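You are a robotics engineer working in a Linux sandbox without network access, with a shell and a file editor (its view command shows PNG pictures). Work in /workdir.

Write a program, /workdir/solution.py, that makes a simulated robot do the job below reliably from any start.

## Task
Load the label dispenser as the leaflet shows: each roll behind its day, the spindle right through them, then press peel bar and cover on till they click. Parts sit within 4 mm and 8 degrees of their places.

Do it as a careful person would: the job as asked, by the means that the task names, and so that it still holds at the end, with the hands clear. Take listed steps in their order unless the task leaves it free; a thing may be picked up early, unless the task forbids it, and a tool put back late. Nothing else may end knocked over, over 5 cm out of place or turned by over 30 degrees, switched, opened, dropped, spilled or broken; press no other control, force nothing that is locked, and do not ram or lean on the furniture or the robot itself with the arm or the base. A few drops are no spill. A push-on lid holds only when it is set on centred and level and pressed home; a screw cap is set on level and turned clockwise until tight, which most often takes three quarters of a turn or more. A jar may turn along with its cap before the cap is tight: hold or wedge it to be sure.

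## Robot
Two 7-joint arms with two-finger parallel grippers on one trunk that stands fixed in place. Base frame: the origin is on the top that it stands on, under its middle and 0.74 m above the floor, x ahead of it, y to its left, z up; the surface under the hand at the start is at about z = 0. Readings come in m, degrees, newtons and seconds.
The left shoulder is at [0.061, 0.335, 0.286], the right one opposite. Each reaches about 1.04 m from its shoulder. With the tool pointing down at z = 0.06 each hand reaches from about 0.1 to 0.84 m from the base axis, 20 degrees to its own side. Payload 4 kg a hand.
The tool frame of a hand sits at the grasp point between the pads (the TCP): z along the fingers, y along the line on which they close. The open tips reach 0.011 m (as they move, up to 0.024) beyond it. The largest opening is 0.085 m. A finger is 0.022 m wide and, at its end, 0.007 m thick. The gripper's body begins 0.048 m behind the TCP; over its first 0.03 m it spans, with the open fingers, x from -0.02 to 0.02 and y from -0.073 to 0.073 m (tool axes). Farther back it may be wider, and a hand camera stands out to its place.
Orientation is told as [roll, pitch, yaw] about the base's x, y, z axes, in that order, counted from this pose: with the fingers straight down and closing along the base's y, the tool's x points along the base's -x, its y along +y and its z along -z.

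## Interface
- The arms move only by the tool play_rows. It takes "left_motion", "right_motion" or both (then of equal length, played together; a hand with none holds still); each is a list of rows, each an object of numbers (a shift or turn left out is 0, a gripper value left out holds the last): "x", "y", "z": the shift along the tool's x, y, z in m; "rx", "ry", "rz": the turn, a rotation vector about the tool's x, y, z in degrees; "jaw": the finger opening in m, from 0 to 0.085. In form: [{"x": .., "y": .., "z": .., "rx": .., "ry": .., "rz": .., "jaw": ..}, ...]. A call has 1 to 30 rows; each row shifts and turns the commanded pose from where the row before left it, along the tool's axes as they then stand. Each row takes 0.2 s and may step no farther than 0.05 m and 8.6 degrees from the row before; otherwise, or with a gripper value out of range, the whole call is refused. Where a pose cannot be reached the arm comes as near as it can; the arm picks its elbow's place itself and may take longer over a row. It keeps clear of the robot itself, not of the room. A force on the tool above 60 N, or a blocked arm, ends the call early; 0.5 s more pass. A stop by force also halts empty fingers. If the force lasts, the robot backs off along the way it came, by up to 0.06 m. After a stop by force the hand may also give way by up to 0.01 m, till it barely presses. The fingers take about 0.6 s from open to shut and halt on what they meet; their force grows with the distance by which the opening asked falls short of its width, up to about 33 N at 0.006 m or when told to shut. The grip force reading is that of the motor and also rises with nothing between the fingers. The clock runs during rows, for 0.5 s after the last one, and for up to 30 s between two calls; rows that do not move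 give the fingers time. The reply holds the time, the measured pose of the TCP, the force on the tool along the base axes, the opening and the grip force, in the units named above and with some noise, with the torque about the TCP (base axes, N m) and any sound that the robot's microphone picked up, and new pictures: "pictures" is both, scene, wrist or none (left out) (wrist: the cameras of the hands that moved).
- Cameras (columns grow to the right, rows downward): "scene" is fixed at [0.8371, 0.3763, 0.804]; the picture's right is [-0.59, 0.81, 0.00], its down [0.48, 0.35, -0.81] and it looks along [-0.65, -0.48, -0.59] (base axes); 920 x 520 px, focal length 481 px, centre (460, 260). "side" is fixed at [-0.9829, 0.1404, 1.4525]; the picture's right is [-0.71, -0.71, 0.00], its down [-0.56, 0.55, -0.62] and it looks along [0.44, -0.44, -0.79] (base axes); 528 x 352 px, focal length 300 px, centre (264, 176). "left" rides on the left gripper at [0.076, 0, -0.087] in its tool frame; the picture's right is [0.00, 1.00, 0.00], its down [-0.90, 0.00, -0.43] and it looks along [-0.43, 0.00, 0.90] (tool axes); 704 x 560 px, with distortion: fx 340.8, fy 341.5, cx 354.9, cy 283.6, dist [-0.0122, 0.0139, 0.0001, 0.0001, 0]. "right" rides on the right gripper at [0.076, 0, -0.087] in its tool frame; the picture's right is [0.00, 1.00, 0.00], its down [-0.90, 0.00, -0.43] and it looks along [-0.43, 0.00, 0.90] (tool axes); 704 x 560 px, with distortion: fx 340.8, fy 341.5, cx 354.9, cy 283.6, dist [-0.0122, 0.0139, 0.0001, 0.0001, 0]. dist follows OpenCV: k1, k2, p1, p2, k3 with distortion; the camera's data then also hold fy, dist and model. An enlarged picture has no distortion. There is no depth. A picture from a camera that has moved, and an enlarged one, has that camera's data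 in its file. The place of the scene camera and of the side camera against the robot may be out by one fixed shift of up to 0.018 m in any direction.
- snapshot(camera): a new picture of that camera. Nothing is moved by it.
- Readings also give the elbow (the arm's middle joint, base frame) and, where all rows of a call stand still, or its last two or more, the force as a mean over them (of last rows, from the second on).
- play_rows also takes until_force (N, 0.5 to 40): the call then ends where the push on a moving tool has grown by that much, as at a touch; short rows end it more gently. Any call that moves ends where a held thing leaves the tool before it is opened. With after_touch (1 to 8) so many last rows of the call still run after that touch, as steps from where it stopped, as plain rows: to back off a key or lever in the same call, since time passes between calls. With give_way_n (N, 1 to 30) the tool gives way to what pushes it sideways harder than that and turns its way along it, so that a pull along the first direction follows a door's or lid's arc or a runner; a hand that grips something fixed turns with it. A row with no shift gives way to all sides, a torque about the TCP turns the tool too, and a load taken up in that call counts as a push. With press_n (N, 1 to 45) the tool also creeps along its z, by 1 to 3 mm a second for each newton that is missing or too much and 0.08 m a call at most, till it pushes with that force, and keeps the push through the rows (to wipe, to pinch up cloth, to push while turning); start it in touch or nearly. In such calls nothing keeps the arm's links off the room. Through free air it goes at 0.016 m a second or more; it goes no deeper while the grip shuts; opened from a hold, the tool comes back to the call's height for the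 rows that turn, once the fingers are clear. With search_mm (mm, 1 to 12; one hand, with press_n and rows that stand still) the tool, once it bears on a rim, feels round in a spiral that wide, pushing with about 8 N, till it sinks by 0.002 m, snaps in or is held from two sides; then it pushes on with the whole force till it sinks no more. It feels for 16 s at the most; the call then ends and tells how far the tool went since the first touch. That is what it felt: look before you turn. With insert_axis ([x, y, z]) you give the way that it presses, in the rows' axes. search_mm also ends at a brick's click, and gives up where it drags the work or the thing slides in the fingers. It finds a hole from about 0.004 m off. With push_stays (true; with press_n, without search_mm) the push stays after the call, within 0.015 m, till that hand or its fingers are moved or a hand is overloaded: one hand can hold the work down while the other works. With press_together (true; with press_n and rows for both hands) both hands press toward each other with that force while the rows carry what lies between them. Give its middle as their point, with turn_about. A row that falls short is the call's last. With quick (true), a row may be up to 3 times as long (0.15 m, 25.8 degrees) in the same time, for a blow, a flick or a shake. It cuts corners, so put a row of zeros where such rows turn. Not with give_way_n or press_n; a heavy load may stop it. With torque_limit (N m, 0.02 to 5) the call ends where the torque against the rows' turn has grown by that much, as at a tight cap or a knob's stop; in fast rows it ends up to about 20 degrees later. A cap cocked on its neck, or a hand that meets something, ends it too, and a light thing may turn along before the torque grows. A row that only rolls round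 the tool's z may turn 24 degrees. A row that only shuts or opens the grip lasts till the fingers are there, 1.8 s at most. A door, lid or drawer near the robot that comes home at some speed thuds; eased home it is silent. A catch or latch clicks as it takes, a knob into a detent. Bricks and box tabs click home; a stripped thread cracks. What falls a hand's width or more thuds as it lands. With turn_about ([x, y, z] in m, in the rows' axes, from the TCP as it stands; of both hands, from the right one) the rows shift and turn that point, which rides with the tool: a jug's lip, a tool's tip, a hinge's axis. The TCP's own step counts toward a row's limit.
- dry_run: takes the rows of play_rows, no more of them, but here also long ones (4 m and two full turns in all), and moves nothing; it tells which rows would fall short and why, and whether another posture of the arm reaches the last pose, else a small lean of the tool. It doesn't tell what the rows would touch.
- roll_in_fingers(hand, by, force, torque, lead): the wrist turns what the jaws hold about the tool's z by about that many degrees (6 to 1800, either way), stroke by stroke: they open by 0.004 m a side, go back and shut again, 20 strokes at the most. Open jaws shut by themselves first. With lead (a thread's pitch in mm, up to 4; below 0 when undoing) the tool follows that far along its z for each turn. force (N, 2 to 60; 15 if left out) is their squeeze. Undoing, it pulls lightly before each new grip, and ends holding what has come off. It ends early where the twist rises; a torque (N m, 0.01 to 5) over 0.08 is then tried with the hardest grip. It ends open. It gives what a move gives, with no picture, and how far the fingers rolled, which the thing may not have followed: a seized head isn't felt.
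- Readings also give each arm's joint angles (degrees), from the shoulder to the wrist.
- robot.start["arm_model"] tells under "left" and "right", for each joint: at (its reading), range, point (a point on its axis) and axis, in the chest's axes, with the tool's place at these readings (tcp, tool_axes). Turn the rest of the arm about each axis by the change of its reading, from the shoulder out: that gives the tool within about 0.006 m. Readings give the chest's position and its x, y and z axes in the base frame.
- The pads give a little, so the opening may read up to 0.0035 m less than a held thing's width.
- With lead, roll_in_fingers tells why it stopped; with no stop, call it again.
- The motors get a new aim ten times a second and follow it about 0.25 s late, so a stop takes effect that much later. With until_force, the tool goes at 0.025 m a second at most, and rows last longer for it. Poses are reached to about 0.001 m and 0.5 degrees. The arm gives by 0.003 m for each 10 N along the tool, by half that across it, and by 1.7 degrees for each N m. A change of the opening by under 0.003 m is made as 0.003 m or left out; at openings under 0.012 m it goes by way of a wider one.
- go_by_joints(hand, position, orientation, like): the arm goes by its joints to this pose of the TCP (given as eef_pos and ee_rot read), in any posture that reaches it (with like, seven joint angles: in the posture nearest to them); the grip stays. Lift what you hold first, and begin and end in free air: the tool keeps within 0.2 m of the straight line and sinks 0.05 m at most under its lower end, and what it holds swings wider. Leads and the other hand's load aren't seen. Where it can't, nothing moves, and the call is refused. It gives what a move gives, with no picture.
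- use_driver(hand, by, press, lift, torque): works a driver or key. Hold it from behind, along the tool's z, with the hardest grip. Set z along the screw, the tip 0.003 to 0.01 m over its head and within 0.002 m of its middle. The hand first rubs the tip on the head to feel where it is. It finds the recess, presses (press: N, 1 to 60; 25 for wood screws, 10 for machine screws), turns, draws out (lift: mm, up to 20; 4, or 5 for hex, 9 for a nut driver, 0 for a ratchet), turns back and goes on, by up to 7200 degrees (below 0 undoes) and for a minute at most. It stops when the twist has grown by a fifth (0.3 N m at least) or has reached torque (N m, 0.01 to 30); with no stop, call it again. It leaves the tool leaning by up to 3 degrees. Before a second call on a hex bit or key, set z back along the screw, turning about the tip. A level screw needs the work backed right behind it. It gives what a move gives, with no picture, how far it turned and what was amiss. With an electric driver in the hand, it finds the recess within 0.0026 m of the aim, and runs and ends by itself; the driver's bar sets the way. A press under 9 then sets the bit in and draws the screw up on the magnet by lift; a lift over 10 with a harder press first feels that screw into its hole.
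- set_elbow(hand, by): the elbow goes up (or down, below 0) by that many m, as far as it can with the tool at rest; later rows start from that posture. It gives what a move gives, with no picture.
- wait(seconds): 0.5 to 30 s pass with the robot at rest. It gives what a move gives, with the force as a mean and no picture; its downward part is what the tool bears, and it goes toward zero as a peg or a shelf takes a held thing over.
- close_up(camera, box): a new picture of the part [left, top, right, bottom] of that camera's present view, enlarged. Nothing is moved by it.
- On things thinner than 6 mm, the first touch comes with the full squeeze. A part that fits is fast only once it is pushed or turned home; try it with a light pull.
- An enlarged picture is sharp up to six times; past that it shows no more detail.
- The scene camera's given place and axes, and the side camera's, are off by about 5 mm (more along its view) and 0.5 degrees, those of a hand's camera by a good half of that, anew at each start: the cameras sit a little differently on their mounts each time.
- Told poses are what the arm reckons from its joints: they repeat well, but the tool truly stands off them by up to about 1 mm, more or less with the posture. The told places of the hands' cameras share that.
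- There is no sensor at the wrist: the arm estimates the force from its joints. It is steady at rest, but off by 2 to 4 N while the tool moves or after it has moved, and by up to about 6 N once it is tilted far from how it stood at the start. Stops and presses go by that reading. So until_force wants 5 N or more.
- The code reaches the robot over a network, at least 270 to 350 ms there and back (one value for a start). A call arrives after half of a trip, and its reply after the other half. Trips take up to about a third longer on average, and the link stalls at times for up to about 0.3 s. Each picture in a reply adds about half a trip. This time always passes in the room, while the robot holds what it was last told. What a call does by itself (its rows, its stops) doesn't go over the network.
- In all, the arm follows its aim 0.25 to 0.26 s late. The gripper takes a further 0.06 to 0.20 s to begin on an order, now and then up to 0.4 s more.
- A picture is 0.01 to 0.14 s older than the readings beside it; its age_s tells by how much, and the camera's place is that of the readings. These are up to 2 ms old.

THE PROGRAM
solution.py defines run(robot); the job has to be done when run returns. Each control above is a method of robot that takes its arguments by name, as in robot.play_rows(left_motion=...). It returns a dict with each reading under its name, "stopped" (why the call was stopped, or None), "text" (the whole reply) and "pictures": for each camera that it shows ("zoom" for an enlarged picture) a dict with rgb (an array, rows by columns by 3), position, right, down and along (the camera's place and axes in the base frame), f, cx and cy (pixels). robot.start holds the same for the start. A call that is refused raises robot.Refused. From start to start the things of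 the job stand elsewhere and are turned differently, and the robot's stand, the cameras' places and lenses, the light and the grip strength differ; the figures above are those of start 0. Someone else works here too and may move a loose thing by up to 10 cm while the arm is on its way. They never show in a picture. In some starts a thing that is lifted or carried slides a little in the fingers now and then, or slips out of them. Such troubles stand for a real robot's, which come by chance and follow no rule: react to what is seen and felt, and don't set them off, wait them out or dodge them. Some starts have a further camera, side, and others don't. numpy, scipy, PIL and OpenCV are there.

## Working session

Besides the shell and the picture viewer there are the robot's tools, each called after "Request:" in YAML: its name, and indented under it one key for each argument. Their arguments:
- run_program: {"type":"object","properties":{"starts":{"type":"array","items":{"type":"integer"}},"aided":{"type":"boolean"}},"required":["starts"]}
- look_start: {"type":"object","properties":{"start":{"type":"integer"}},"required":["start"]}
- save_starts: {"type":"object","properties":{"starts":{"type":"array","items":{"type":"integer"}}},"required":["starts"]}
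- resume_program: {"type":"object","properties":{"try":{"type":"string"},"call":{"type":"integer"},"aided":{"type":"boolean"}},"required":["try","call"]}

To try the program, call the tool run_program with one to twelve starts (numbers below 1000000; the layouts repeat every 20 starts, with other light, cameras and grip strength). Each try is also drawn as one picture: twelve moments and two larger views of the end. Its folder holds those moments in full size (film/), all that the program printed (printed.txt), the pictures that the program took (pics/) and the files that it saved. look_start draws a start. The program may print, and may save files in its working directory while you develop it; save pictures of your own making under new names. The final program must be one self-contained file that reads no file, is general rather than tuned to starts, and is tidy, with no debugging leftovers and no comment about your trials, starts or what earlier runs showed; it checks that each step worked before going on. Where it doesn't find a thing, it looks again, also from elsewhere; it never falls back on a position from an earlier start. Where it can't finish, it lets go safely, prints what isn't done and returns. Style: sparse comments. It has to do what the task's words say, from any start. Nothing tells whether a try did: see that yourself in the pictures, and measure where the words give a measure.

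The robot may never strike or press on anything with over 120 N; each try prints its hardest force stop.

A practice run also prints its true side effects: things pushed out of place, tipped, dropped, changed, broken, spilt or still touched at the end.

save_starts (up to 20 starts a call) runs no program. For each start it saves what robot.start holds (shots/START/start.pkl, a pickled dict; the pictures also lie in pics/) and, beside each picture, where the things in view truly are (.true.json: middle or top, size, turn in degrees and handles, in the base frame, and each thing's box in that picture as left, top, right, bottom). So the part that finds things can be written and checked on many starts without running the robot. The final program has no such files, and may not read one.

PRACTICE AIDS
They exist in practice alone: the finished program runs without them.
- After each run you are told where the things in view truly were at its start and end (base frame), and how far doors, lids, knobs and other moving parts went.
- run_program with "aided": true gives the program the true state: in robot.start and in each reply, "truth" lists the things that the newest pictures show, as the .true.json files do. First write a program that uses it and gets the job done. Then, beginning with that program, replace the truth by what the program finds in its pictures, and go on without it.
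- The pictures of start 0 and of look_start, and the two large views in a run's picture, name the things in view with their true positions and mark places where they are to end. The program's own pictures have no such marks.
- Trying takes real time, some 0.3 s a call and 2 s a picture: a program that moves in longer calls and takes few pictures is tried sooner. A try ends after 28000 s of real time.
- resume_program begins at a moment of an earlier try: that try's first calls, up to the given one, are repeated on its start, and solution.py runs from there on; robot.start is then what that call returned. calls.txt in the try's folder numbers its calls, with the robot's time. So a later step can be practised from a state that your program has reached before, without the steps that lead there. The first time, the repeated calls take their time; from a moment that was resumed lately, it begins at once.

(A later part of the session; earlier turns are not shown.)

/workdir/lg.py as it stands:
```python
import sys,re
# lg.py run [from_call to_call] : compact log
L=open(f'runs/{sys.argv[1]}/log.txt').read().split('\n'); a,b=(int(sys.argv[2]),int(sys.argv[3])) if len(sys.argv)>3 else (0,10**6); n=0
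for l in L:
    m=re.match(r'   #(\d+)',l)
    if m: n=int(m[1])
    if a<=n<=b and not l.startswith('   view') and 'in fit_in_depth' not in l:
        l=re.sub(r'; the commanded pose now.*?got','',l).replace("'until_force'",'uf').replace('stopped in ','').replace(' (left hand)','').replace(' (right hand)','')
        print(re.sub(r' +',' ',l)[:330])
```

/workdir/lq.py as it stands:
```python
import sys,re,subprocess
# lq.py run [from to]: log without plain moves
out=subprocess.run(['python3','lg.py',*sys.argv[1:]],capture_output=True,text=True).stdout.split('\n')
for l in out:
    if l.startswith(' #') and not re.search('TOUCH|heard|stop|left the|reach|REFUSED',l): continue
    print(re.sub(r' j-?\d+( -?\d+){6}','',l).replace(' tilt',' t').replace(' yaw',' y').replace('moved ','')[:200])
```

Request:
run_program:
  starts: [80,81,82,83,85,86,87,89,93,95]

```text
start 80: the program ran to its end; ended at 683 s after 359 calls; force stops 0; side effects: none; picture: runs/044_start80/film.png
truly, at the start (base frame, m): label dispenser middle [0.28, -0.039, 0.032], turned 151.0 degrees; monday label roll middle [0.244, 0.243, 0.034], turned 7.0 degrees; tuesday label roll middle [0.339, 0.17, 0.034], turned 7.0 degrees; wednesday label roll middle [0.319, 0.336, 0.034], turned 7.0 degrees; thursday label roll middle [0.25, 0.187, 0.034], turned 7.0 degrees; friday label roll middle [0.326, 0.281, 0.034], turned 7.0 degrees; saturday label roll middle [0.237, 0.298, 0.034], turned 7.0 degrees; sunday label roll middle [0.332, 0.225, 0.034], turned 7.0 degrees; roll spindle middle [0.312, -0.321, 0.021], turned 179.0 degrees; peel bar middle [0.347, -0.32, 0.023], turned -91.0 degrees; dispenser cover middle [0.414, -0.321, 0.025], turned -91.0 degrees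; parts rest middle [0.372, -0.32, 0.01], turned -91.0 degrees; label dispenser leaflet middle [0.581, -0.036, 0.133], turned -87.0 degrees; roll board middle [0.286, 0.248, 0.007], turned -83.0 degrees
truly, at the end (base frame, m): label dispenser middle [0.256, -0.024, 0.032], turned -90.0 degrees; monday label roll middle [0.283, 0.066, 0.036], turned 0.0 degrees; tuesday label roll middle [0.283, 0.036, 0.035], turned 180.0 degrees; wednesday label roll middle [0.283, 0.007, 0.035], turned 180.0 degrees; thursday label roll middle [0.283, -0.024, 0.035], turned 0.0 degrees; friday label roll middle [0.283, -0.053, 0.035], turned 180.0 degrees; saturday label roll middle [0.283, -0.083, 0.035], turned 0.0 degrees; sunday label roll middle [0.283, -0.114, 0.035], turned 180.0 degrees; roll spindle middle [0.283, -0.038, 0.034], turned 180.0 degrees; peel bar middle [0.227, -0.024, 0.023], turned -90.0 degrees; dispenser cover middle [0.283, -0.024, 0.065], turned -90.0 degrees; parts rest middle [0.372, -0.32, 0.01], turned -91.0 degrees; green t-shirt middle [0.392, -0.727, 0.044], its own corners (two of the hem, then the upper outer ends) [[0.297, -0.737, 0.005], [0.402, -0.708, 0.002], [0.312, -0.857, 0.012], [0.322, -0.667, 0.001]], the middle of its top edge [0.503, -0.76, 0.005], 12% lying open; roll board middle [0.286, 0.248, 0.007], turned -83.0 degrees

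start 81: the program ran to its end; ended at 596 s after 316 calls; force stops 0; side effects: none; picture: runs/044_start81/film.png
truly, at the start (base frame, m): label dispenser middle [0.257, 0.014, 0.032], turned -151.0 degrees; monday label roll middle [0.257, 0.294, 0.034], turned 2.0 degrees; tuesday label roll middle [0.346, 0.213, 0.034], turned 2.0 degrees; wednesday label roll middle [0.34, 0.381, 0.034], turned 2.0 degrees; thursday label roll middle [0.259, 0.238, 0.034], turned 2.0 degrees; friday label roll middle [0.342, 0.325, 0.034], turned 2.0 degrees; saturday label roll middle [0.255, 0.35, 0.034], turned 2.0 degrees; sunday label roll middle [0.344, 0.269, 0.034], turned 2.0 degrees; roll spindle middle [0.316, -0.272, 0.021], turned 180.0 degrees; peel bar middle [0.35, -0.27, 0.023], turned -90.0 degrees; dispenser cover middle [0.417, -0.27, 0.025], turned -90.0 degrees; label dispenser leaflet middle [0.565, 0.117, 0.133], turned -79.0 degrees; parts rest middle [0.375, -0.27, 0.01], turned -90.0 degrees; roll board middle [0.3, 0.295, 0.007], turned -88.0 degrees
truly, at the end (base frame, m): label dispenser middle [0.255, 0.026, 0.032], turned -90.0 degrees; monday label roll middle [0.282, 0.117, 0.036], turned 0.0 degrees; tuesday label roll middle [0.282, 0.086, 0.035], turned 180.0 degrees; wednesday label roll middle [0.282, 0.056, 0.035], turned 180.0 degrees; thursday label roll middle [0.282, 0.026, 0.036], turned 0.0 degrees; friday label roll middle [0.282, -0.003, 0.035], turned 180.0 degrees; saturday label roll middle [0.281, -0.034, 0.036], turned 0.0 degrees; sunday label roll middle [0.281, -0.064, 0.035], turned 180.0 degrees; roll spindle middle [0.282, 0.012, 0.034], turned 180.0 degrees; peel bar middle [0.226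, 0.026, 0.023], turned -90.0 degrees; dispenser cover middle [0.282, 0.026, 0.065], turned -90.0 degrees; green t-shirt middle [0.392, -0.677, 0.044], its own corners (two of the hem, then the upper outer ends) [[0.297, -0.687, 0.005], [0.402, -0.658, 0.002], [0.312, -0.807, 0.012], [0.322, -0.617, 0.001]], the middle of its top edge [0.503, -0.71, 0.005], 12% lying open; parts rest middle [0.375, -0.27, 0.01], turned -90.0 degrees; roll board middle [0.298, 0.295, 0.007], turned -88.0 degrees; label dispenser leaflet middle [0.565, 0.117, 0.133], turned -79.0 degrees

start 82: the program ran to its end; ended at 628 s after 315 calls; force stops 0; side effects: none; picture: runs/044_start82/film.png
truly, at the start (base frame, m): label dispenser middle [0.333, 0.137, 0.032], turned 84.0 degrees; monday label roll middle [0.249, 0.391, 0.034], turned 10.0 degrees; tuesday label roll middle [0.349, 0.324, 0.034], turned 10.0 degrees; wednesday label roll middle [0.319, 0.489, 0.034], turned 10.0 degrees; thursday label roll middle [0.259, 0.336, 0.034], turned 10.0 degrees; friday label roll middle [0.329, 0.434, 0.034], turned 10.0 degrees; saturday label roll middle [0.239, 0.446, 0.034], turned 10.0 degrees; sunday label roll middle [0.339, 0.379, 0.034], turned 10.0 degrees; roll spindle middle [0.315, -0.174, 0.021], turned 179.0 degrees; peel bar middle [0.349, -0.172, 0.023], turned -91.0 degrees; dispenser cover middle [0.416, -0.173, 0.025], turned -91.0 degrees; label dispenser leaflet middle [0.582, 0.077, 0.133], turned -87.0 degrees; roll board middle [0.292, 0.399, 0.007], turned -80.0 degrees; parts rest middle [0.374, -0.173, 0.01], turned -91.0 degrees; rinse pipe middle [0.52, 0.5, -0.155], turned -90.0 degrees; end bung middle [0.395, 0.607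, -0.165], turned -180.0 degrees
truly, at the end (base frame, m): label dispenser middle [0.255, 0.114, 0.032], turned -90.0 degrees; monday label roll middle [0.282, 0.203, 0.036], turned 0.0 degrees; tuesday label roll middle [0.282, 0.173, 0.035], turned 180.0 degrees; wednesday label roll middle [0.282, 0.143, 0.035], turned 180.0 degrees; thursday label roll middle [0.282, 0.114, 0.036], turned 0.0 degrees; friday label roll middle [0.282, 0.084, 0.035], turned 180.0 degrees; saturday label roll middle [0.282, 0.053, 0.036], turned 0.0 degrees; sunday label roll middle [0.282, 0.024, 0.035], turned 180.0 degrees; roll spindle middle [0.282, 0.1, 0.034], turned 180.0 degrees; peel bar middle [0.226, 0.114, 0.023], turned -90.0 degrees; dispenser cover middle [0.282, 0.114, 0.065], turned -90.0 degrees; green t-shirt middle [0.392, -0.578, 0.044], its own corners (two of the hem, then the upper outer ends) [[0.297, -0.587, 0.005], [0.402, -0.558, 0.002], [0.311, -0.707, 0.012], [0.322, -0.518, 0.001]], the middle of its top edge [0.503, -0.61, 0.005], 12% lying open; roll board middle [0.292, 0.399, 0.007], turned -80.0 degrees; parts rest middle [0.374, -0.173, 0.01], turned -91.0 degrees; label dispenser leaflet middle [0.582, 0.077, 0.133], turned -87.0 degrees; rinse pipe middle [0.52, 0.5, -0.155], turned -90.0 degrees
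truly, parts that move: brown delivery carton back bottom flap turns from 90 (shut) to 0 (open) degrees: 0 at the start, 0 to 0 on the way, 0 at the end; brown delivery carton left bottom flap turns from 90 (shut) to 0 (open) degrees: 0 at the start, 0 to 0 on the way, 0 at the end

start 83: the program ran to its end; ended at 776 s after 390 calls; force stops 0; side effects: none; picture: runs/044_start83/film.png
truly, at the start (base frame, m): label dispenser middle [0.285, 0.023, 0.032], turned 128.0 degrees; monday label roll middle [0.248, 0.315, 0.034], turned -3.0 degrees; tuesday label roll middle [0.33, 0.227, 0.034], turned -3.0 degrees; wednesday label roll middle [0.338, 0.395, 0.034], turned -3.0 degrees; thursday label roll middle [0.246, 0.259, 0.034], turned -3.0 degrees; friday label roll middle [0.336, 0.339, 0.034], turned -3.0 degrees; saturday label roll middle [0.251, 0.371, 0.034], turned -3.0 degrees; sunday label roll middle [0.333, 0.283, 0.034], turned -3.0 degrees; roll spindle middle [0.308, -0.284, 0.021], turned 180.0 degrees; peel bar middle [0.342, -0.282, 0.023], turned -90.0 degrees; dispenser cover middle [0.409, -0.283, 0.025], turned -90.0 degrees; roll board middle [0.291, 0.313, 0.007], turned -93.0 degrees; label dispenser leaflet middle [0.576, 0.057, 0.133], turned -90.0 degrees; parts rest middle [0.367, -0.282, 0.01], turned -90.0 degrees; rinse pipe middle [0.52, 0.4, -0.155], turned -90.0 degrees
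truly, at the end (base frame, m): label dispenser middle [0.255, 0.026, 0.032], turned -90.0 degrees; monday label roll middle [0.282, 0.117, 0.036], turned 0.0 degrees; tuesday label roll middle [0.282, 0.087, 0.035], turned 180.0 degrees; wednesday label roll middle [0.282, 0.057, 0.035], turned 180.0 degrees; thursday label roll middle [0.282, 0.026, 0.035], turned 0.0 degrees; friday label roll middle [0.282, -0.003, 0.035], turned 180.0 degrees; saturday label roll middle [0.282, -0.034, 0.035], turned 0.0 degrees; sunday label roll middle [0.282, -0.063, 0.035], turned 180.0 degrees; roll spindle middle [0.282, 0.012, 0.034], turned -180.0 degrees; peel bar middle [0.226, 0.027, 0.023], turned 90.0 degrees; dispenser cover middle [0.282, 0.026, 0.065], turned -90.0 degrees; green t-shirt middle [0.392, -0.677, 0.044], its own corners (two of the hem, then the upper outer ends) [[0.297, -0.687, 0.005], [0.402, -0.658, 0.002], [0.312, -0.807, 0.012], [0.322, -0.617, 0.001]], the middle of its top edge [0.503, -0.71, 0.005], 12% lying open; parts rest middle [0.367, -0.282, 0.01], turned -90.0 degrees; roll board middle [0.293, 0.313, 0.007], turned -93.0 degrees; rinse pipe middle [0.52, 0.4, -0.155], turned -90.0 degrees; end bung middle [0.395, 0.507, -0.165], turned -180.0 degrees
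truly, parts that move: brown delivery carton back wall turns from 90 (shut) to 0 (open) degrees: 178 at the start, 178 to 178 on the way, 178 at the end; brown delivery carton back bottom flap turns from 90 (shut) to 0 (open) degrees: 0 at the start, 0 to 0 on the way, 0 at the end; brown delivery carton left wall turns from 90 (shut) to 0 (open) degrees: 2 at the start, 2 to 2 on the way, 2 at the end; brown delivery carton left bottom flap turns from 90 (shut) to 0 (open) degrees: 0 at the start, 0 to 0 on the way, 0 at the end
peel bar: it slipped out of the fingers
peel bar: it does not click

start 85: the program ran to its end; ended at 631 s after 324 calls; force stops 0; side effects: none; picture: runs/044_start85/film.png
truly, at the start (base frame, m): label dispenser middle [0.258, 0.026, 0.032], turned 176.0 degrees; monday label roll middle [0.252, 0.312, 0.034], turned 4.0 degrees; tuesday label roll middle [0.343, 0.234, 0.034], turned 4.0 degrees; wednesday label roll middle [0.332, 0.401, 0.034], turned 4.0 degrees; thursday label roll middle [0.255, 0.256, 0.034], turned 4.0 degrees; friday label roll middle [0.336, 0.345, 0.034], turned 4.0 degrees; saturday label roll middle [0.248, 0.368, 0.034], turned 4.0 degrees; sunday label roll middle [0.339, 0.29, 0.034], turned 4.0 degrees; roll spindle middle [0.307, -0.253, 0.021], turned -177.0 degrees; peel bar middle [0.341, -0.25, 0.023], turned -87.0 degrees; dispenser cover middle [0.408, -0.247, 0.025], turned -87.0 degrees; roll board middle [0.295, 0.315, 0.007], turned -86.0 degrees; label dispenser leaflet middle [0.576, 0.016, 0.133], turned -89.0 degrees; parts rest middle [0.366, -0.248, 0.01], turned -87.0 degrees
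truly, at the end (base frame, m): label dispenser middle [0.256, 0.041, 0.032], turned -90.0 degrees; monday label roll middle [0.282, 0.13, 0.036], turned 0.0 degrees; tuesday label roll middle [0.282, 0.1, 0.035], turned -180.0 degrees; wednesday label roll middle [0.283, 0.07, 0.035], turned -180.0 degrees; thursday label roll middle [0.283, 0.04, 0.036], turned 0.0 degrees; friday label roll middle [0.283, 0.01, 0.035], turned -180.0 degrees; saturday label roll middle [0.283, -0.02, 0.036], turned 0.0 degrees; sunday label roll middle [0.283, -0.05, 0.035], turned -180.0 degrees; roll spindle middle [0.283, 0.027, 0.034], turned -180.0 degrees; peel bar middle [0.227, 0.04, 0.023], turned -89.0 degrees; dispenser cover middle [0.283, 0.041, 0.065], turned -90.0 degrees; green t-shirt middle [0.392, -0.678, 0.044], its own corners (two of the hem, then the upper outer ends) [[0.297, -0.687, 0.005], [0.402, -0.658, 0.002], [0.311, -0.807, 0.012], [0.322, -0.618, 0.001]], the middle of its top edge [0.503, -0.71, 0.005], 12% lying open; roll board middle [0.295, 0.315, 0.007], turned -87.0 degrees; parts rest middle [0.367, -0.248, 0.01], turned -87.0 degrees

start 86: the program ran to its end; ended at 654 s after 323 calls; force stops 0; side effects: none; picture: runs/044_start86/film.png
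truly, at the start (base frame, m): label dispenser middle [0.294, 0.119, 0.032], turned -175.0 degrees; monday label roll middle [0.246, 0.353, 0.034], turned 9.0 degrees; tuesday label roll middle [0.344, 0.284, 0.034], turned 9.0 degrees; wednesday label roll middle [0.317, 0.45, 0.034], turned 9.0 degrees; thursday label roll middle [0.255, 0.298, 0.034], turned 9.0 degrees; friday label roll middle [0.326, 0.395, 0.034], turned 9.0 degrees; saturday label roll middle [0.236, 0.408, 0.034], turned 9.0 degrees; sunday label roll middle [0.335, 0.34, 0.034], turned 9.0 degrees; roll spindle middle [0.314, -0.229, 0.021], turned 179.0 degrees; peel bar middle [0.349, -0.227, 0.023], turned -91.0 degrees; dispenser cover middle [0.416, -0.229, 0.025], turned -91.0 degrees; label dispenser leaflet middle [0.579, 0.042, 0.133], turned -93.0 degrees; parts rest middle [0.374, -0.228, 0.01], turned -91.0 degrees; roll board middle [0.288, 0.36, 0.007], turned -81.0 degrees
truly, at the end (base frame, m): label dispenser middle [0.257, 0.071, 0.032], turned -90.0 degrees; monday label roll middle [0.284, 0.162, 0.035], turned 0.0 degrees; tuesday label roll middle [0.284, 0.132, 0.035], turned 180.0 degrees; wednesday label roll middle [0.284, 0.102, 0.035], turned 180.0 degrees; thursday label roll middle [0.284, 0.072, 0.036], turned 0.0 degrees; friday label roll middle [0.284, 0.042, 0.035], turned 180.0 degrees; saturday label roll middle [0.284, 0.012, 0.036], turned 0.0 degrees; sunday label roll middle [0.284, -0.018, 0.035], turned 180.0 degrees; roll spindle middle [0.284, 0.057, 0.034], turned 180.0 degrees; peel bar middle [0.228, 0.071, 0.023], turned -90.0 degrees; dispenser cover middle [0.284, 0.071, 0.065], turned -90.0 degrees; green t-shirt middle [0.392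, -0.627, 0.044], its own corners (two of the hem, then the upper outer ends) [[0.297, -0.637, 0.005], [0.402, -0.608, 0.002], [0.312, -0.757, 0.012], [0.322, -0.567, 0.001]], the middle of its top edge [0.503, -0.66, 0.005], 12% lying open; roll board middle [0.288, 0.36, 0.007], turned -81.0 degrees; parts rest middle [0.374, -0.228, 0.01], turned -91.0 degrees

start 87: the program ran to its end; ended at 591 s after 315 calls; force stops 0; side effects: none; picture: runs/044_start87/film.png
truly, at the start (base frame, m): label dispenser middle [0.248, 0.014, 0.032], turned -99.0 degrees; monday label roll middle [0.245, 0.284, 0.034], turned 10.0 degrees; tuesday label roll middle [0.344, 0.217, 0.034], turned 10.0 degrees; wednesday label roll middle [0.315, 0.382, 0.034], turned 10.0 degrees; thursday label roll middle [0.255, 0.229, 0.034], turned 10.0 degrees; friday label roll middle [0.325, 0.327, 0.034], turned 10.0 degrees; saturday label roll middle [0.235, 0.339, 0.034], turned 10.0 degrees; sunday label roll middle [0.335, 0.272, 0.034], turned 10.0 degrees; roll spindle middle [0.316, -0.272, 0.021], turned 180.0 degrees; peel bar middle [0.358, -0.252, 0.023], turned 90.0 degrees; dispenser cover middle [0.417, -0.27, 0.025], turned -90.0 degrees; label dispenser leaflet middle [0.582, 0.042, 0.133], turned -92.0 degrees; parts rest middle [0.375, -0.27, 0.01], turned -90.0 degrees; roll board middle [0.287, 0.292, 0.007], turned -80.0 degrees
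truly, at the end (base frame, m): label dispenser middle [0.256, 0.015, 0.032], turned -90.0 degrees; monday label roll middle [0.283, 0.106, 0.035], turned 0.0 degrees; tuesday label roll middle [0.283, 0.076, 0.035], turned 179.0 degrees; wednesday label roll middle [0.283, 0.046, 0.035], turned 179.0 degrees; thursday label roll middle [0.283, 0.016, 0.036], turned 0.0 degrees; friday label roll middle [0.283, -0.014, 0.035], turned 179.0 degrees; saturday label roll middle [0.282, -0.044, 0.035], turned 0.0 degrees; sunday label roll middle [0.282, -0.074, 0.035], turned 179.0 degrees; roll spindle middle [0.283, 0.001, 0.034], turned 180.0 degrees; peel bar middle [0.227, 0.015, 0.023], turned 90.0 degrees; dispenser cover middle [0.283, 0.015, 0.065], turned -91.0 degrees; green t-shirt middle [0.392, -0.678, 0.044], its own corners (two of the hem, then the upper outer ends) [[0.297, -0.687, 0.005], [0.402, -0.658, 0.002], [0.311, -0.807, 0.012], [0.322, -0.618, 0.001]], the middle of its top edge [0.503, -0.71, 0.005], 12% lying open; parts rest middle [0.377, -0.27, 0.01], turned -90.0 degrees; roll board middle [0.287, 0.292, 0.007], turned -80.0 degrees; rinse pipe middle [0.52, 0.4, -0.155], turned -90.0 degrees
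truly, parts that move: brown delivery carton back wall turns from 90 (shut) to 0 (open) degrees: 178 at the start, 178 to 178 on the way, 178 at the end; brown delivery carton back bottom flap turns from 90 (shut) to 0 (open) degrees: 0 at the start, 0 to 0 on the way, 0 at the end; brown delivery carton left wall turns from 90 (shut) to 0 (open) degrees: 2 at the start, 2 to 2 on the way, 2 at the end; brown delivery carton left bottom flap turns from 90 (shut) to 0 (open) degrees: 0 at the start, 0 to 0 on the way, 0 at the end

start 89: the program ran to its end; ended at 586 s after 323 calls; force stops 0; side effects: none; picture: runs/044_start89/film.png
truly, at the start (base frame, m): label dispenser middle [0.262, 0.038, 0.032], turned -102.0 degrees; monday label roll middle [0.237, 0.305, 0.034], turned 7.0 degrees; tuesday label roll middle [0.332, 0.231, 0.034], turned 7.0 degrees; wednesday label roll middle [0.313, 0.398, 0.034], turned 7.0 degrees; thursday label roll middle [0.244, 0.249, 0.034], turned 7.0 degrees; friday label roll middle [0.319, 0.342, 0.034], turned 7.0 degrees; saturday label roll middle [0.231, 0.36, 0.034], turned 7.0 degrees; sunday label roll middle [0.326, 0.287, 0.034], turned 7.0 degrees; roll spindle middle [0.304, -0.269, 0.021], turned -178.0 degrees; peel bar middle [0.338, -0.265, 0.023], turned -88.0 degrees; dispenser cover middle [0.405, -0.263, 0.025], turned -88.0 degrees; label dispenser leaflet middle [0.546, 0.143, 0.133], turned -86.0 degrees; parts rest middle [0.363, -0.264, 0.01], turned -88.0 degrees; roll board middle [0.28, 0.31, 0.007], turned -83.0 degrees
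truly, at the end (base frame, m): label dispenser middle [0.256, 0.031, 0.032], turned -90.0 degrees; monday label roll middle [0.283, 0.121, 0.035], turned 0.0 degrees; tuesday label roll middle [0.283, 0.09, 0.035], turned -180.0 degrees; wednesday label roll middle [0.283, 0.061, 0.035], turned -180.0 degrees; thursday label roll middle [0.283, 0.03, 0.036], turned 0.0 degrees; friday label roll middle [0.283, 0.001, 0.035], turned -180.0 degrees; saturday label roll middle [0.283, -0.029, 0.035], turned 0.0 degrees; sunday label roll middle [0.284, -0.06, 0.035], turned -180.0 degrees; roll spindle middle [0.283, 0.017, 0.034], turned -180.0 degrees; peel bar middle [0.227, 0.03, 0.023], turned -90.0 degrees; dispenser cover middle [0.283, 0.031, 0.065], turned -90.0 degrees; green t-shirt middle [0.392, -0.678, 0.044], its own corners (two of the hem, then the upper outer ends) [[0.297, -0.687, 0.005], [0.402, -0.658, 0.002], [0.311, -0.807, 0.012], [0.322, -0.618, 0.001]], the middle of its top edge [0.503, -0.71, 0.005], 12% lying open; parts rest middle [0.363, -0.264, 0.01], turned -88.0 degrees; roll board middle [0.28, 0.31, 0.007], turned -83.0 degrees; label dispenser leaflet middle [0.546, 0.143, 0.133], turned -86.0 degrees; rinse pipe middle [0.52, 0.4, -0.155], turned -90.0 degrees
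truly, parts that move: brown delivery carton back wall turns from 90 (shut) to 0 (open) degrees: 178 at the start, 178 to 178 on the way, 178 at the end; brown delivery carton back bottom flap turns from 90 (shut) to 0 (open) degrees: 0 at the start, 0 to 0 on the way, 0 at the end; brown delivery carton left wall turns from 90 (shut) to 0 (open) degrees: 2 at the start, 2 to 2 on the way, 2 at the end; brown delivery carton left bottom flap turns from 90 (shut) to 0 (open) degrees: 0 at the start, 0 to 0 on the way, 0 at the end

start 93: the program ran to its end; ended at 610 s after 325 calls; force stops 0; side effects: none; picture: runs/044_start93/film.png
truly, at the start (base frame, m): label dispenser middle [0.289, 0.144, 0.032], turned -72.0 degrees; monday label roll middle [0.257, 0.416, 0.034], turned -5.0 degrees; tuesday label roll middle [0.335, 0.325, 0.034], turned -5.0 degrees; wednesday label roll middle [0.349, 0.493, 0.034], turned -5.0 degrees; thursday label roll middle [0.252, 0.36, 0.034], turned -5.0 degrees; friday label roll middle [0.345, 0.437, 0.034], turned -5.0 degrees; saturday label roll middle [0.261, 0.472, 0.034], turned -5.0 degrees; sunday label roll middle [0.34, 0.381, 0.034], turned -5.0 degrees; roll spindle middle [0.304, -0.164, 0.021], turned -177.0 degrees; peel bar middle [0.338, -0.16, 0.023], turned -87.0 degrees; dispenser cover middle [0.405, -0.157, 0.025], turned -87.0 degrees; label dispenser leaflet middle [0.583, 0.139, 0.133], turned -89.0 degrees; parts rest middle [0.363, -0.159, 0.01], turned -87.0 degrees; roll board middle [0.299, 0.413, 0.007], turned -95.0 degrees
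truly, at the end (base frame, m): label dispenser middle [0.255, 0.142, 0.032], turned -90.0 degrees; monday label roll middle [0.282, 0.231, 0.035], turned 180.0 degrees; tuesday label roll middle [0.282, 0.202, 0.035], turned 180.0 degrees; wednesday label roll middle [0.282, 0.171, 0.035], turned 180.0 degrees; thursday label roll middle [0.282, 0.141, 0.036], turned 0.0 degrees; friday label roll middle [0.282, 0.111, 0.035], turned 180.0 degrees; saturday label roll middle [0.281, 0.081, 0.035], turned 180.0 degrees; sunday label roll middle [0.281, 0.051, 0.035], turned 180.0 degrees; roll spindle middle [0.282, 0.128, 0.034], turned 180.0 degrees; peel bar middle [0.226, 0.142, 0.023], turned -90.0 degrees; dispenser cover middle [0.282, 0.142, 0.065], turned -90.0 degrees; green t-shirt middle [0.392, -0.578, 0.044], its own corners (two of the hem, then the upper outer ends) [[0.297, -0.587, 0.005], [0.402, -0.558, 0.002], [0.311, -0.707, 0.012], [0.322, -0.518, 0.001]], the middle of its top edge [0.503, -0.61, 0.005], 12% lying open; roll board middle [0.299, 0.413, 0.007], turned -95.0 degrees; label dispenser leaflet middle [0.583, 0.139, 0.133], turned -89.0 degrees; parts rest middle [0.364, -0.159, 0.01], turned -87.0 degrees
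truly, parts that move: brown delivery carton back wall turns from 90 (shut) to 0 (open) degrees: 178 at the start, 178 to 178 on the way, 178 at the end; brown delivery carton back bottom flap turns from 90 (shut) to 0 (open) degrees: 0 at the start, 0 to 0 on the way, 0 at the end; brown delivery carton left wall turns from 90 (shut) to 0 (open) degrees: 2 at the start, 2 to 2 on the way, 2 at the end; brown delivery carton left bottom flap turns from 90 (shut) to 0 (open) degrees: 0 at the start, 0 to 0 on the way, 0 at the end

start 95: the program ran to its end; ended at 659 s after 346 calls; force stops 0; side effects: none; picture: runs/044_start95/film.png
truly, at the start (base frame, m): label dispenser middle [0.276, 0.034, 0.032], turned 103.0 degrees; monday label roll middle [0.248, 0.312, 0.034], turned 1.0 degrees; tuesday label roll middle [0.336, 0.23, 0.034], turned 1.0 degrees; wednesday label roll middle [0.333, 0.398, 0.034], turned 1.0 degrees; thursday label roll middle [0.249, 0.256, 0.034], turned 1.0 degrees; friday label roll middle [0.334, 0.342, 0.034], turned 1.0 degrees; saturday label roll middle [0.247, 0.368, 0.034], turned 1.0 degrees; sunday label roll middle [0.335, 0.286, 0.034], turned 1.0 degrees; roll spindle middle [0.306, -0.305, 0.021], turned 178.0 degrees; peel bar middle [0.34, -0.304, 0.023], turned -92.0 degrees; dispenser cover middle [0.399, -0.318, 0.025], turned 92.0 degrees; label dispenser leaflet middle [0.574, 0.017, 0.133], turned -91.0 degrees; roll board middle [0.291, 0.313, 0.007], turned -89.0 degrees; parts rest middle [0.365, -0.305, 0.01], turned -92.0 degrees
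truly, at the end (base frame, m): label dispenser middle [0.255, 0.032, 0.032], turned -90.0 degrees; monday label roll middle [0.282, 0.121, 0.035], turned 0.0 degrees; tuesday label roll middle [0.282, 0.09, 0.035], turned 179.0 degrees; wednesday label roll middle [0.282, 0.06, 0.035], turned 8.0 degrees; thursday label roll middle [0.282, 0.031, 0.036], turned 0.0 degrees; friday label roll middle [0.282, 0.001, 0.035], turned 179.0 degrees; saturday label roll middle [0.282, -0.03, 0.035], turned 0.0 degrees; sunday label roll middle [0.281, -0.059, 0.035], turned 179.0 degrees; roll spindle middle [0.282, 0.018, 0.034], turned 180.0 degrees; peel bar middle [0.226, 0.032, 0.023], turned -91.0 degrees; dispenser cover middle [0.282, 0.031, 0.065], turned 90.0 degrees; parts rest middle [0.365, -0.305, 0.01], turned -92.0 degrees; green t-shirt middle [0.392, -0.678, 0.044], its own corners (two of the hem, then the upper outer ends) [[0.297, -0.687, 0.005], [0.402, -0.658, 0.002], [0.311, -0.807, 0.012], [0.322, -0.618, 0.001]], the middle of its top edge [0.503, -0.71, 0.005], 12% lying open; roll board middle [0.292, 0.313, 0.007], turned -89.0 degrees
truly, parts that move: brown delivery carton back wall turns from 90 (shut) to 0 (open) degrees: 178 at the start, 178 to 178 on the way, 178 at the end; brown delivery carton back bottom flap turns from 90 (shut) to 0 (open) degrees: 0 at the start, 0 to 0 on the way, 0 at the end; brown delivery carton left wall turns from 90 (shut) to 0 (open) degrees: 2 at the start, 2 to 2 on the way, 2 at the end; brown delivery carton left bottom flap turns from 90 (shut) to 0 (open) degrees: 0 at the start, 0 to 0 on the way, 0 at the end
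peel bar: it slipped out of the fingers
cover: it slipped out of the fingers
```

```bash
cd /workdir && grep -n "Wednesday" runs/044_start95/log.txt | cut -c1-160; ls runs/044_start95/v*.pkl | tail -1; grep -n "PRINT" runs/044_start83/log.txt; python3 lq.py 044_start83 | tail -62 | cut -c1-170
```

```text
120:fit Wednesday roll in inspect v[28]: [334.3 398.   35.2] yaw 91.26 tilt 0.15 q=0.90 moved [ 0.3  0.1  0.9 -0.   0.1  0.4]
123:fit Wednesday roll in inspect v[28, 29]: [334.3 398.2  34.8] yaw 91.23 tilt 0.05 rolled 0 q=0.86
127:fit Wednesday roll in grasp v[30]: [334.3 398.1  34.6] yaw -88.70 tilt -0.09 q=0.90 moved [ 0.1 -0.  -0.1  0.   0.1  0.1]
130:fit Wednesday roll in grasp v[31]: [334.3 397.9  34.8] yaw -88.72 tilt -0.15 q=0.92 moved [ 0.2  0.1  0.2  0.   0.1 -0. ]
137:fit Wednesday roll in check_hold v[32]: [282.5  62.   98.1] yaw -90.67 tilt 0.49 slid [-1.1  0.  -0.7 -0.  -0.  -0.1]
147:fit Wednesday roll in sits v[33]: [283.6  60.5  35.7] yaw -90.50 tilt -0.61 q=0.75 moved [ 0.8  0.2  0.5 -0.   0.6 -0.3]
274:fit Wednesday roll in sits v[58]: [283.6  60.2  36.3] yaw -90.53 tilt -0.46 q=0.73 moved [ 1.   0.2  0.9 -0.   0.5 -0.2]
runs/044_start95/v092.pkl
361:PRINT peel bar: it slipped out of the fingers
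429:PRINT peel bar: it does not click
fit Wednesday roll in sits v[58]: [284. 58.1 35.7] y -89.89 t -0.58 q=0.77 [-0.8 0.3 0.6 -0. 0.6 -0.3]
fit Thursday roll in sits v[58]: [284.3 27.2 35.9] y -89.78 t -0.63 q=0.85 [ 0.1 0.4 0.7 -0. 0.6 -0.1]
fit Friday roll in sits v[58]: [287.6 -2.3 36.2] y -90.19 t -0.06 q=0.74 [-0.4 3.5 1.1 -0. 0.1 -0.5]
fit Saturday roll in sits v[58]: [283.7 -33. 35. ] y -89.73 t 0.10 q=0.76 [ 0.3 -0.6 -0.2 -0. -0.1 -0.1]
fit Sunday roll in sits v[58]: [285.7 -62.3 36.5] y -89.15 t 0.63 q=0.72 [-0.4 1.2 1.4 -0. -0.6 0.5]
fit dispenser in see_dispenser v[59]: [257.7 27. 7.8] y -89.70 t 0.00 q=0.88 [ 0.1 0.1 -0.2 0. 0. -0.1]
fit spindle in inspect v[61]: [ 304.7 -402.5 15.1] y 89.31 t 0.65 q=0.83 [-1.2 1.8 -1.9 0. -0.4 -0.3]
fit spindle in inspect v[61, 62]: [ 306.5 -400.8 18.2] y 89.53 t 0.37 rolled 0 q=0.94
fit spindle in grasp v[63]: [ 306.6 -399.2 19.5] y 89.20 t 0.01 q=0.88 [ 1.6 -0. 1.2 -0. -0. -0.3]
fit spindle in grasp v[64]: [ 306.8 -399.4 19.5] y 89.16 t 0.02 q=0.85 [-0.2 -0.2 -0. 0. -0. -0. ]
fit spindle in line_up v[65, 66, 67, 68]: [ 288.5 -354.3 33. ] y 90.84 t 0.35 q=0.82 [ 0.9 -2.1 -1. 0. -0.2 0.6]
fit dispenser in check_dispenser v[65, 66, 67, 68]: [257.4 27.6 7.1] y -89.78 t 0.00 q=0.80 [-0.6 -0.3 -0.7 0. 0. -0.1]
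 #255 t=514 r [ 284.1 -106.9 48.1] [-3.6, -0.1, -89.8] {uf: 7} F[0.9, 1.2, -0.4] w19.2 row 14: TOUCH
 #257 t=516 r [ 283.7 -106.7 48.4] [-3.6, -0.1, -89.8] {uf: 7} F[-0.6, 1.0, -1.1] w19.2 row 4: TOUCH
fit dispenser in check_dispenser v[69]: [255.6 26.5 7.8] y -89.82 t 0.00 q=1.00 [ 1.1 -1.8 0.7 0. 0. -0. ]
fit dispenser in check_dispenser v[70]: [255.6 25.5 7.7] y -89.86 t 0.00 q=0.75 [ 1. 0. -0.1 0. 0. -0. ]
fit spindle in knob_gap v[70]: [ 282.2 -102.8 35.1] y 90.11 t -0.01 q=0.73 [-0.4 0. 0. -0. 0. -0. ]
fit peel bar in inspect v[71]: [ 342.6 -281.7 21.4] y -89.67 t 1.34 q=0.99 [-0.2 0.8 2.2 0. 0.3 0.6]
fit peel bar in inspect v[71, 72]: [ 342.2 -282.7 20.8] y -90.37 t 0.01 rolled 0 q=1.00
fit peel bar in grasp v[73]: [ 342.1 -282.1 22. ] y -90.38 t 0.02 q=1.00 [-0.7 -0.1 1.2 -0. -0. -0. ]
fit peel bar in grasp v[74]: [ 341.9 -281.9 22.1] y -90.40 t 0.02 q=0.98 [-0.2 -0.2 0.1 -0. -0. -0. ]
 #276 t=546 r [ 239. -253. 89.9] [-3.8, -2.2, -89.7] F[1.5, 0.5, -0.5] w0.0 row 7: the held thing left the tool (measured)
PRINT peel bar: it slipped out of the fingers
fit dispenser in see_dispenser v[75]: [255.9 25.6 8.1] y -89.82 t 0.00 q=0.72 [-0.1 0.3 0.1 0. 0. 0. ]
fit peel bar in inspect v[76]: [ 238.3 -283.8 20.8] y -89.90 t 2.14 q=0.00 [0. 0. 0. 0. 0. 0.]
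fit peel bar in inspect v[76, 77]: [ 269.3 -273.1 4.8] y -88.39 t 2.83 rolled 0 q=0.54
fit peel bar in inspect v[76, 77]: [ 268.8 -275. 4.8] y -88.90 t 0.10 rolled 90 q=0.93
fit peel bar in grasp v[78]: [ 270.5 -273.9 5.2] y -88.78 t -0.00 q=0.98 [-1. 1.8 0.4 0. 0. 0.1]
fit peel bar in grasp v[79]: [ 270.4 -273.9 5.2] y -88.82 t 0.01 q=1.00 [-0. -0.1 0. -0. -0. -0. ]
fit peel bar in check_hold v[80]: [383.3 -13.4 242.8] y -0.46 t -0.61 slid [-0.2 -0.6 0.2 0. -0. -0.2]
fit peel bar in grasp v[81]: [384.3 -16.2 242.9] y 179.45 t 0.67 q=0.98 [-1.8 1.3 0.6 0. 0. 0. ]
fit peel bar in grasp v[82]: [384.3 -16.5 243.4] y 179.45 t 0.67 q=0.98 [-0. -0.2 0.5 0. -0. -0. ]
fit peel bar in check_hold v[83]: [227. 25.6 51.6] y -89.85 t -0.16 slid [-0. 0.1 -2.2 0. 0. 0.1]
fit dispenser in check_dispenser v[83]: [256. 26.1 8. ] y -89.87 t 0.00 q=0.77 [-0.6 0.1 -0.1 0. 0. -0.1]
 #319 t=646 r [226.7 4.1 38.7] [0.1, 0.7, -89.9] {uf: 30} F[0.7, 0.5, 0.5] w12.0 row 11: TOUCH
 #322 t=653 r [226.8 4.3 38.6] [0.0, 0.6, -89.9] {uf: 40} F[-0.8, -0.4, 4.2] w12.0 row 16: TOUCH
 #330 t=669 r [226.9 26.3 53.8] [-0.1, 0.0, -89.9] {uf: 40} F[-0.7, 0.2, 2.0] w0.0 row 19: TOUCH
PRINT peel bar: it does not click
fit dispenser in see_dispenser v[84]: [256. 25.7 8.2] y -89.86 t 0.00 q=0.69 [ 0.5 -0. 0.2 0. 0. 0. ]
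fit peel bar in inspect v[85]: [226.5 25.4 21.7] y -89.93 t -0.09 q=0.87 [ 0.6 -0.1 -1.4 -0. 0.1 -0.1]
fit peel bar in inspect v[85, 86]: [226.3 25.9 21.5] y -89.83 t 0.21 rolled 0 q=0.92
fit peel bar in inspect v[85, 86]: [227. 25.9 22.8] y -89.89 t 0.05 rolled 90 q=0.69
fit peel bar in grasp v[87]: [226.8 27.1 23.2] y -89.87 t -0.07 q=0.94 [-1.2 0.5 1.6 -0. 0.1 -0. ]
fit peel bar in grasp v[88]: [226.5 26.9 24.1] y -89.87 t -0.07 q=0.96 [ 0.2 -0.3 0.9 0. 0. 0. ]
fit peel bar in check_hold v[89]: [227.1 24.7 52.6] y -89.84 t -0.18 slid [ 0.1 0.1 -0. 0. 0. 0. ]
fit dispenser in check_dispenser v[89]: [255.4 26.4 8.4] y -89.74 t 0.00 q=0.72 [-0.7 -0.6 0.2 0. 0. 0.1]
 #357 t=714 r [225.8 58.1 40.8] [-0.2, -0.4, -89.9] {uf: 30} F[1.1, -0.7, 1.3] w12.0 row 11: TOUCH
 #359 t=718 r [225.2 58.1 45.7] [-0.2, -0.5, -89.9] {uf: 6} F[1.3, -1.1, -0.3] w12.0 row 7: TOUCH
fit dispenser in see_dispenser v[90]: [255.9 25.5 8.1] y -89.85 t 0.00 q=0.73 [ 0.9 0.5 0.1 0. 0. -0.1]
fit peel bar in sits v[90]: [225.6 25.7 22.7] y -89.90 t -0.60 q=0.93 [-0.2 -0.8 -0.4 -0. 0.6 -0. ]
fit cover in inspect v[91]: [ 408.9 -281.9 36.7] y -90.45 t 0.15 q=1.00 [-0.7 -0.6 1.5 0. -0.2 -0.1]
fit cover in inspect v[91, 92]: [ 408.9 -283.4 34.1] y -90.28 t 1.85 rolled 0 q=1.00
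fit cover in grasp v[93]: [ 408.9 -282.3 36.1] y -90.44 t 0.02 q=1.00 [-1.1 -0.1 2.1 0. -0. -0.2]
fit cover in grasp v[94]: [ 408.9 -281.9 35.8] y -90.31 t 0.03 q=1.00 [-0.3 0. -0.4 0. -0. 0.1]
fit cover in check_hold v[95]: [281.1 25.3 105.7] y -89.80 t -0.24 slid [-0. 0. -0.2 0. -0. 0.1]
fit dispenser in check_dispenser v[95]: [255.3 26.2 8.3] y -89.90 t 0.00 q=0.88 [-0.7 -0.6 0.3 0. 0. -0. ]
 #383 t=762 r [282.1 26.4 68.4] [-0.2, 0.1, -89.7] {uf: 30} F[3.5, 3.1, 3.1] w62.7 heard: snap | row 12: TOUCH
fit dispenser in see_dispenser v[96]: [256.1 25.8 8.2] y -89.86 t 0.00 q=0.77 [0.4 0.8 0.2 0. 0. 0. ]
fit cover in sits v[96]: [282. 26.2 75.3] y -89.81 t 0.20 q=0.98 [-0.3 -0.3 -0.4 0. -0.2 0. ]
cpu 54 s
```

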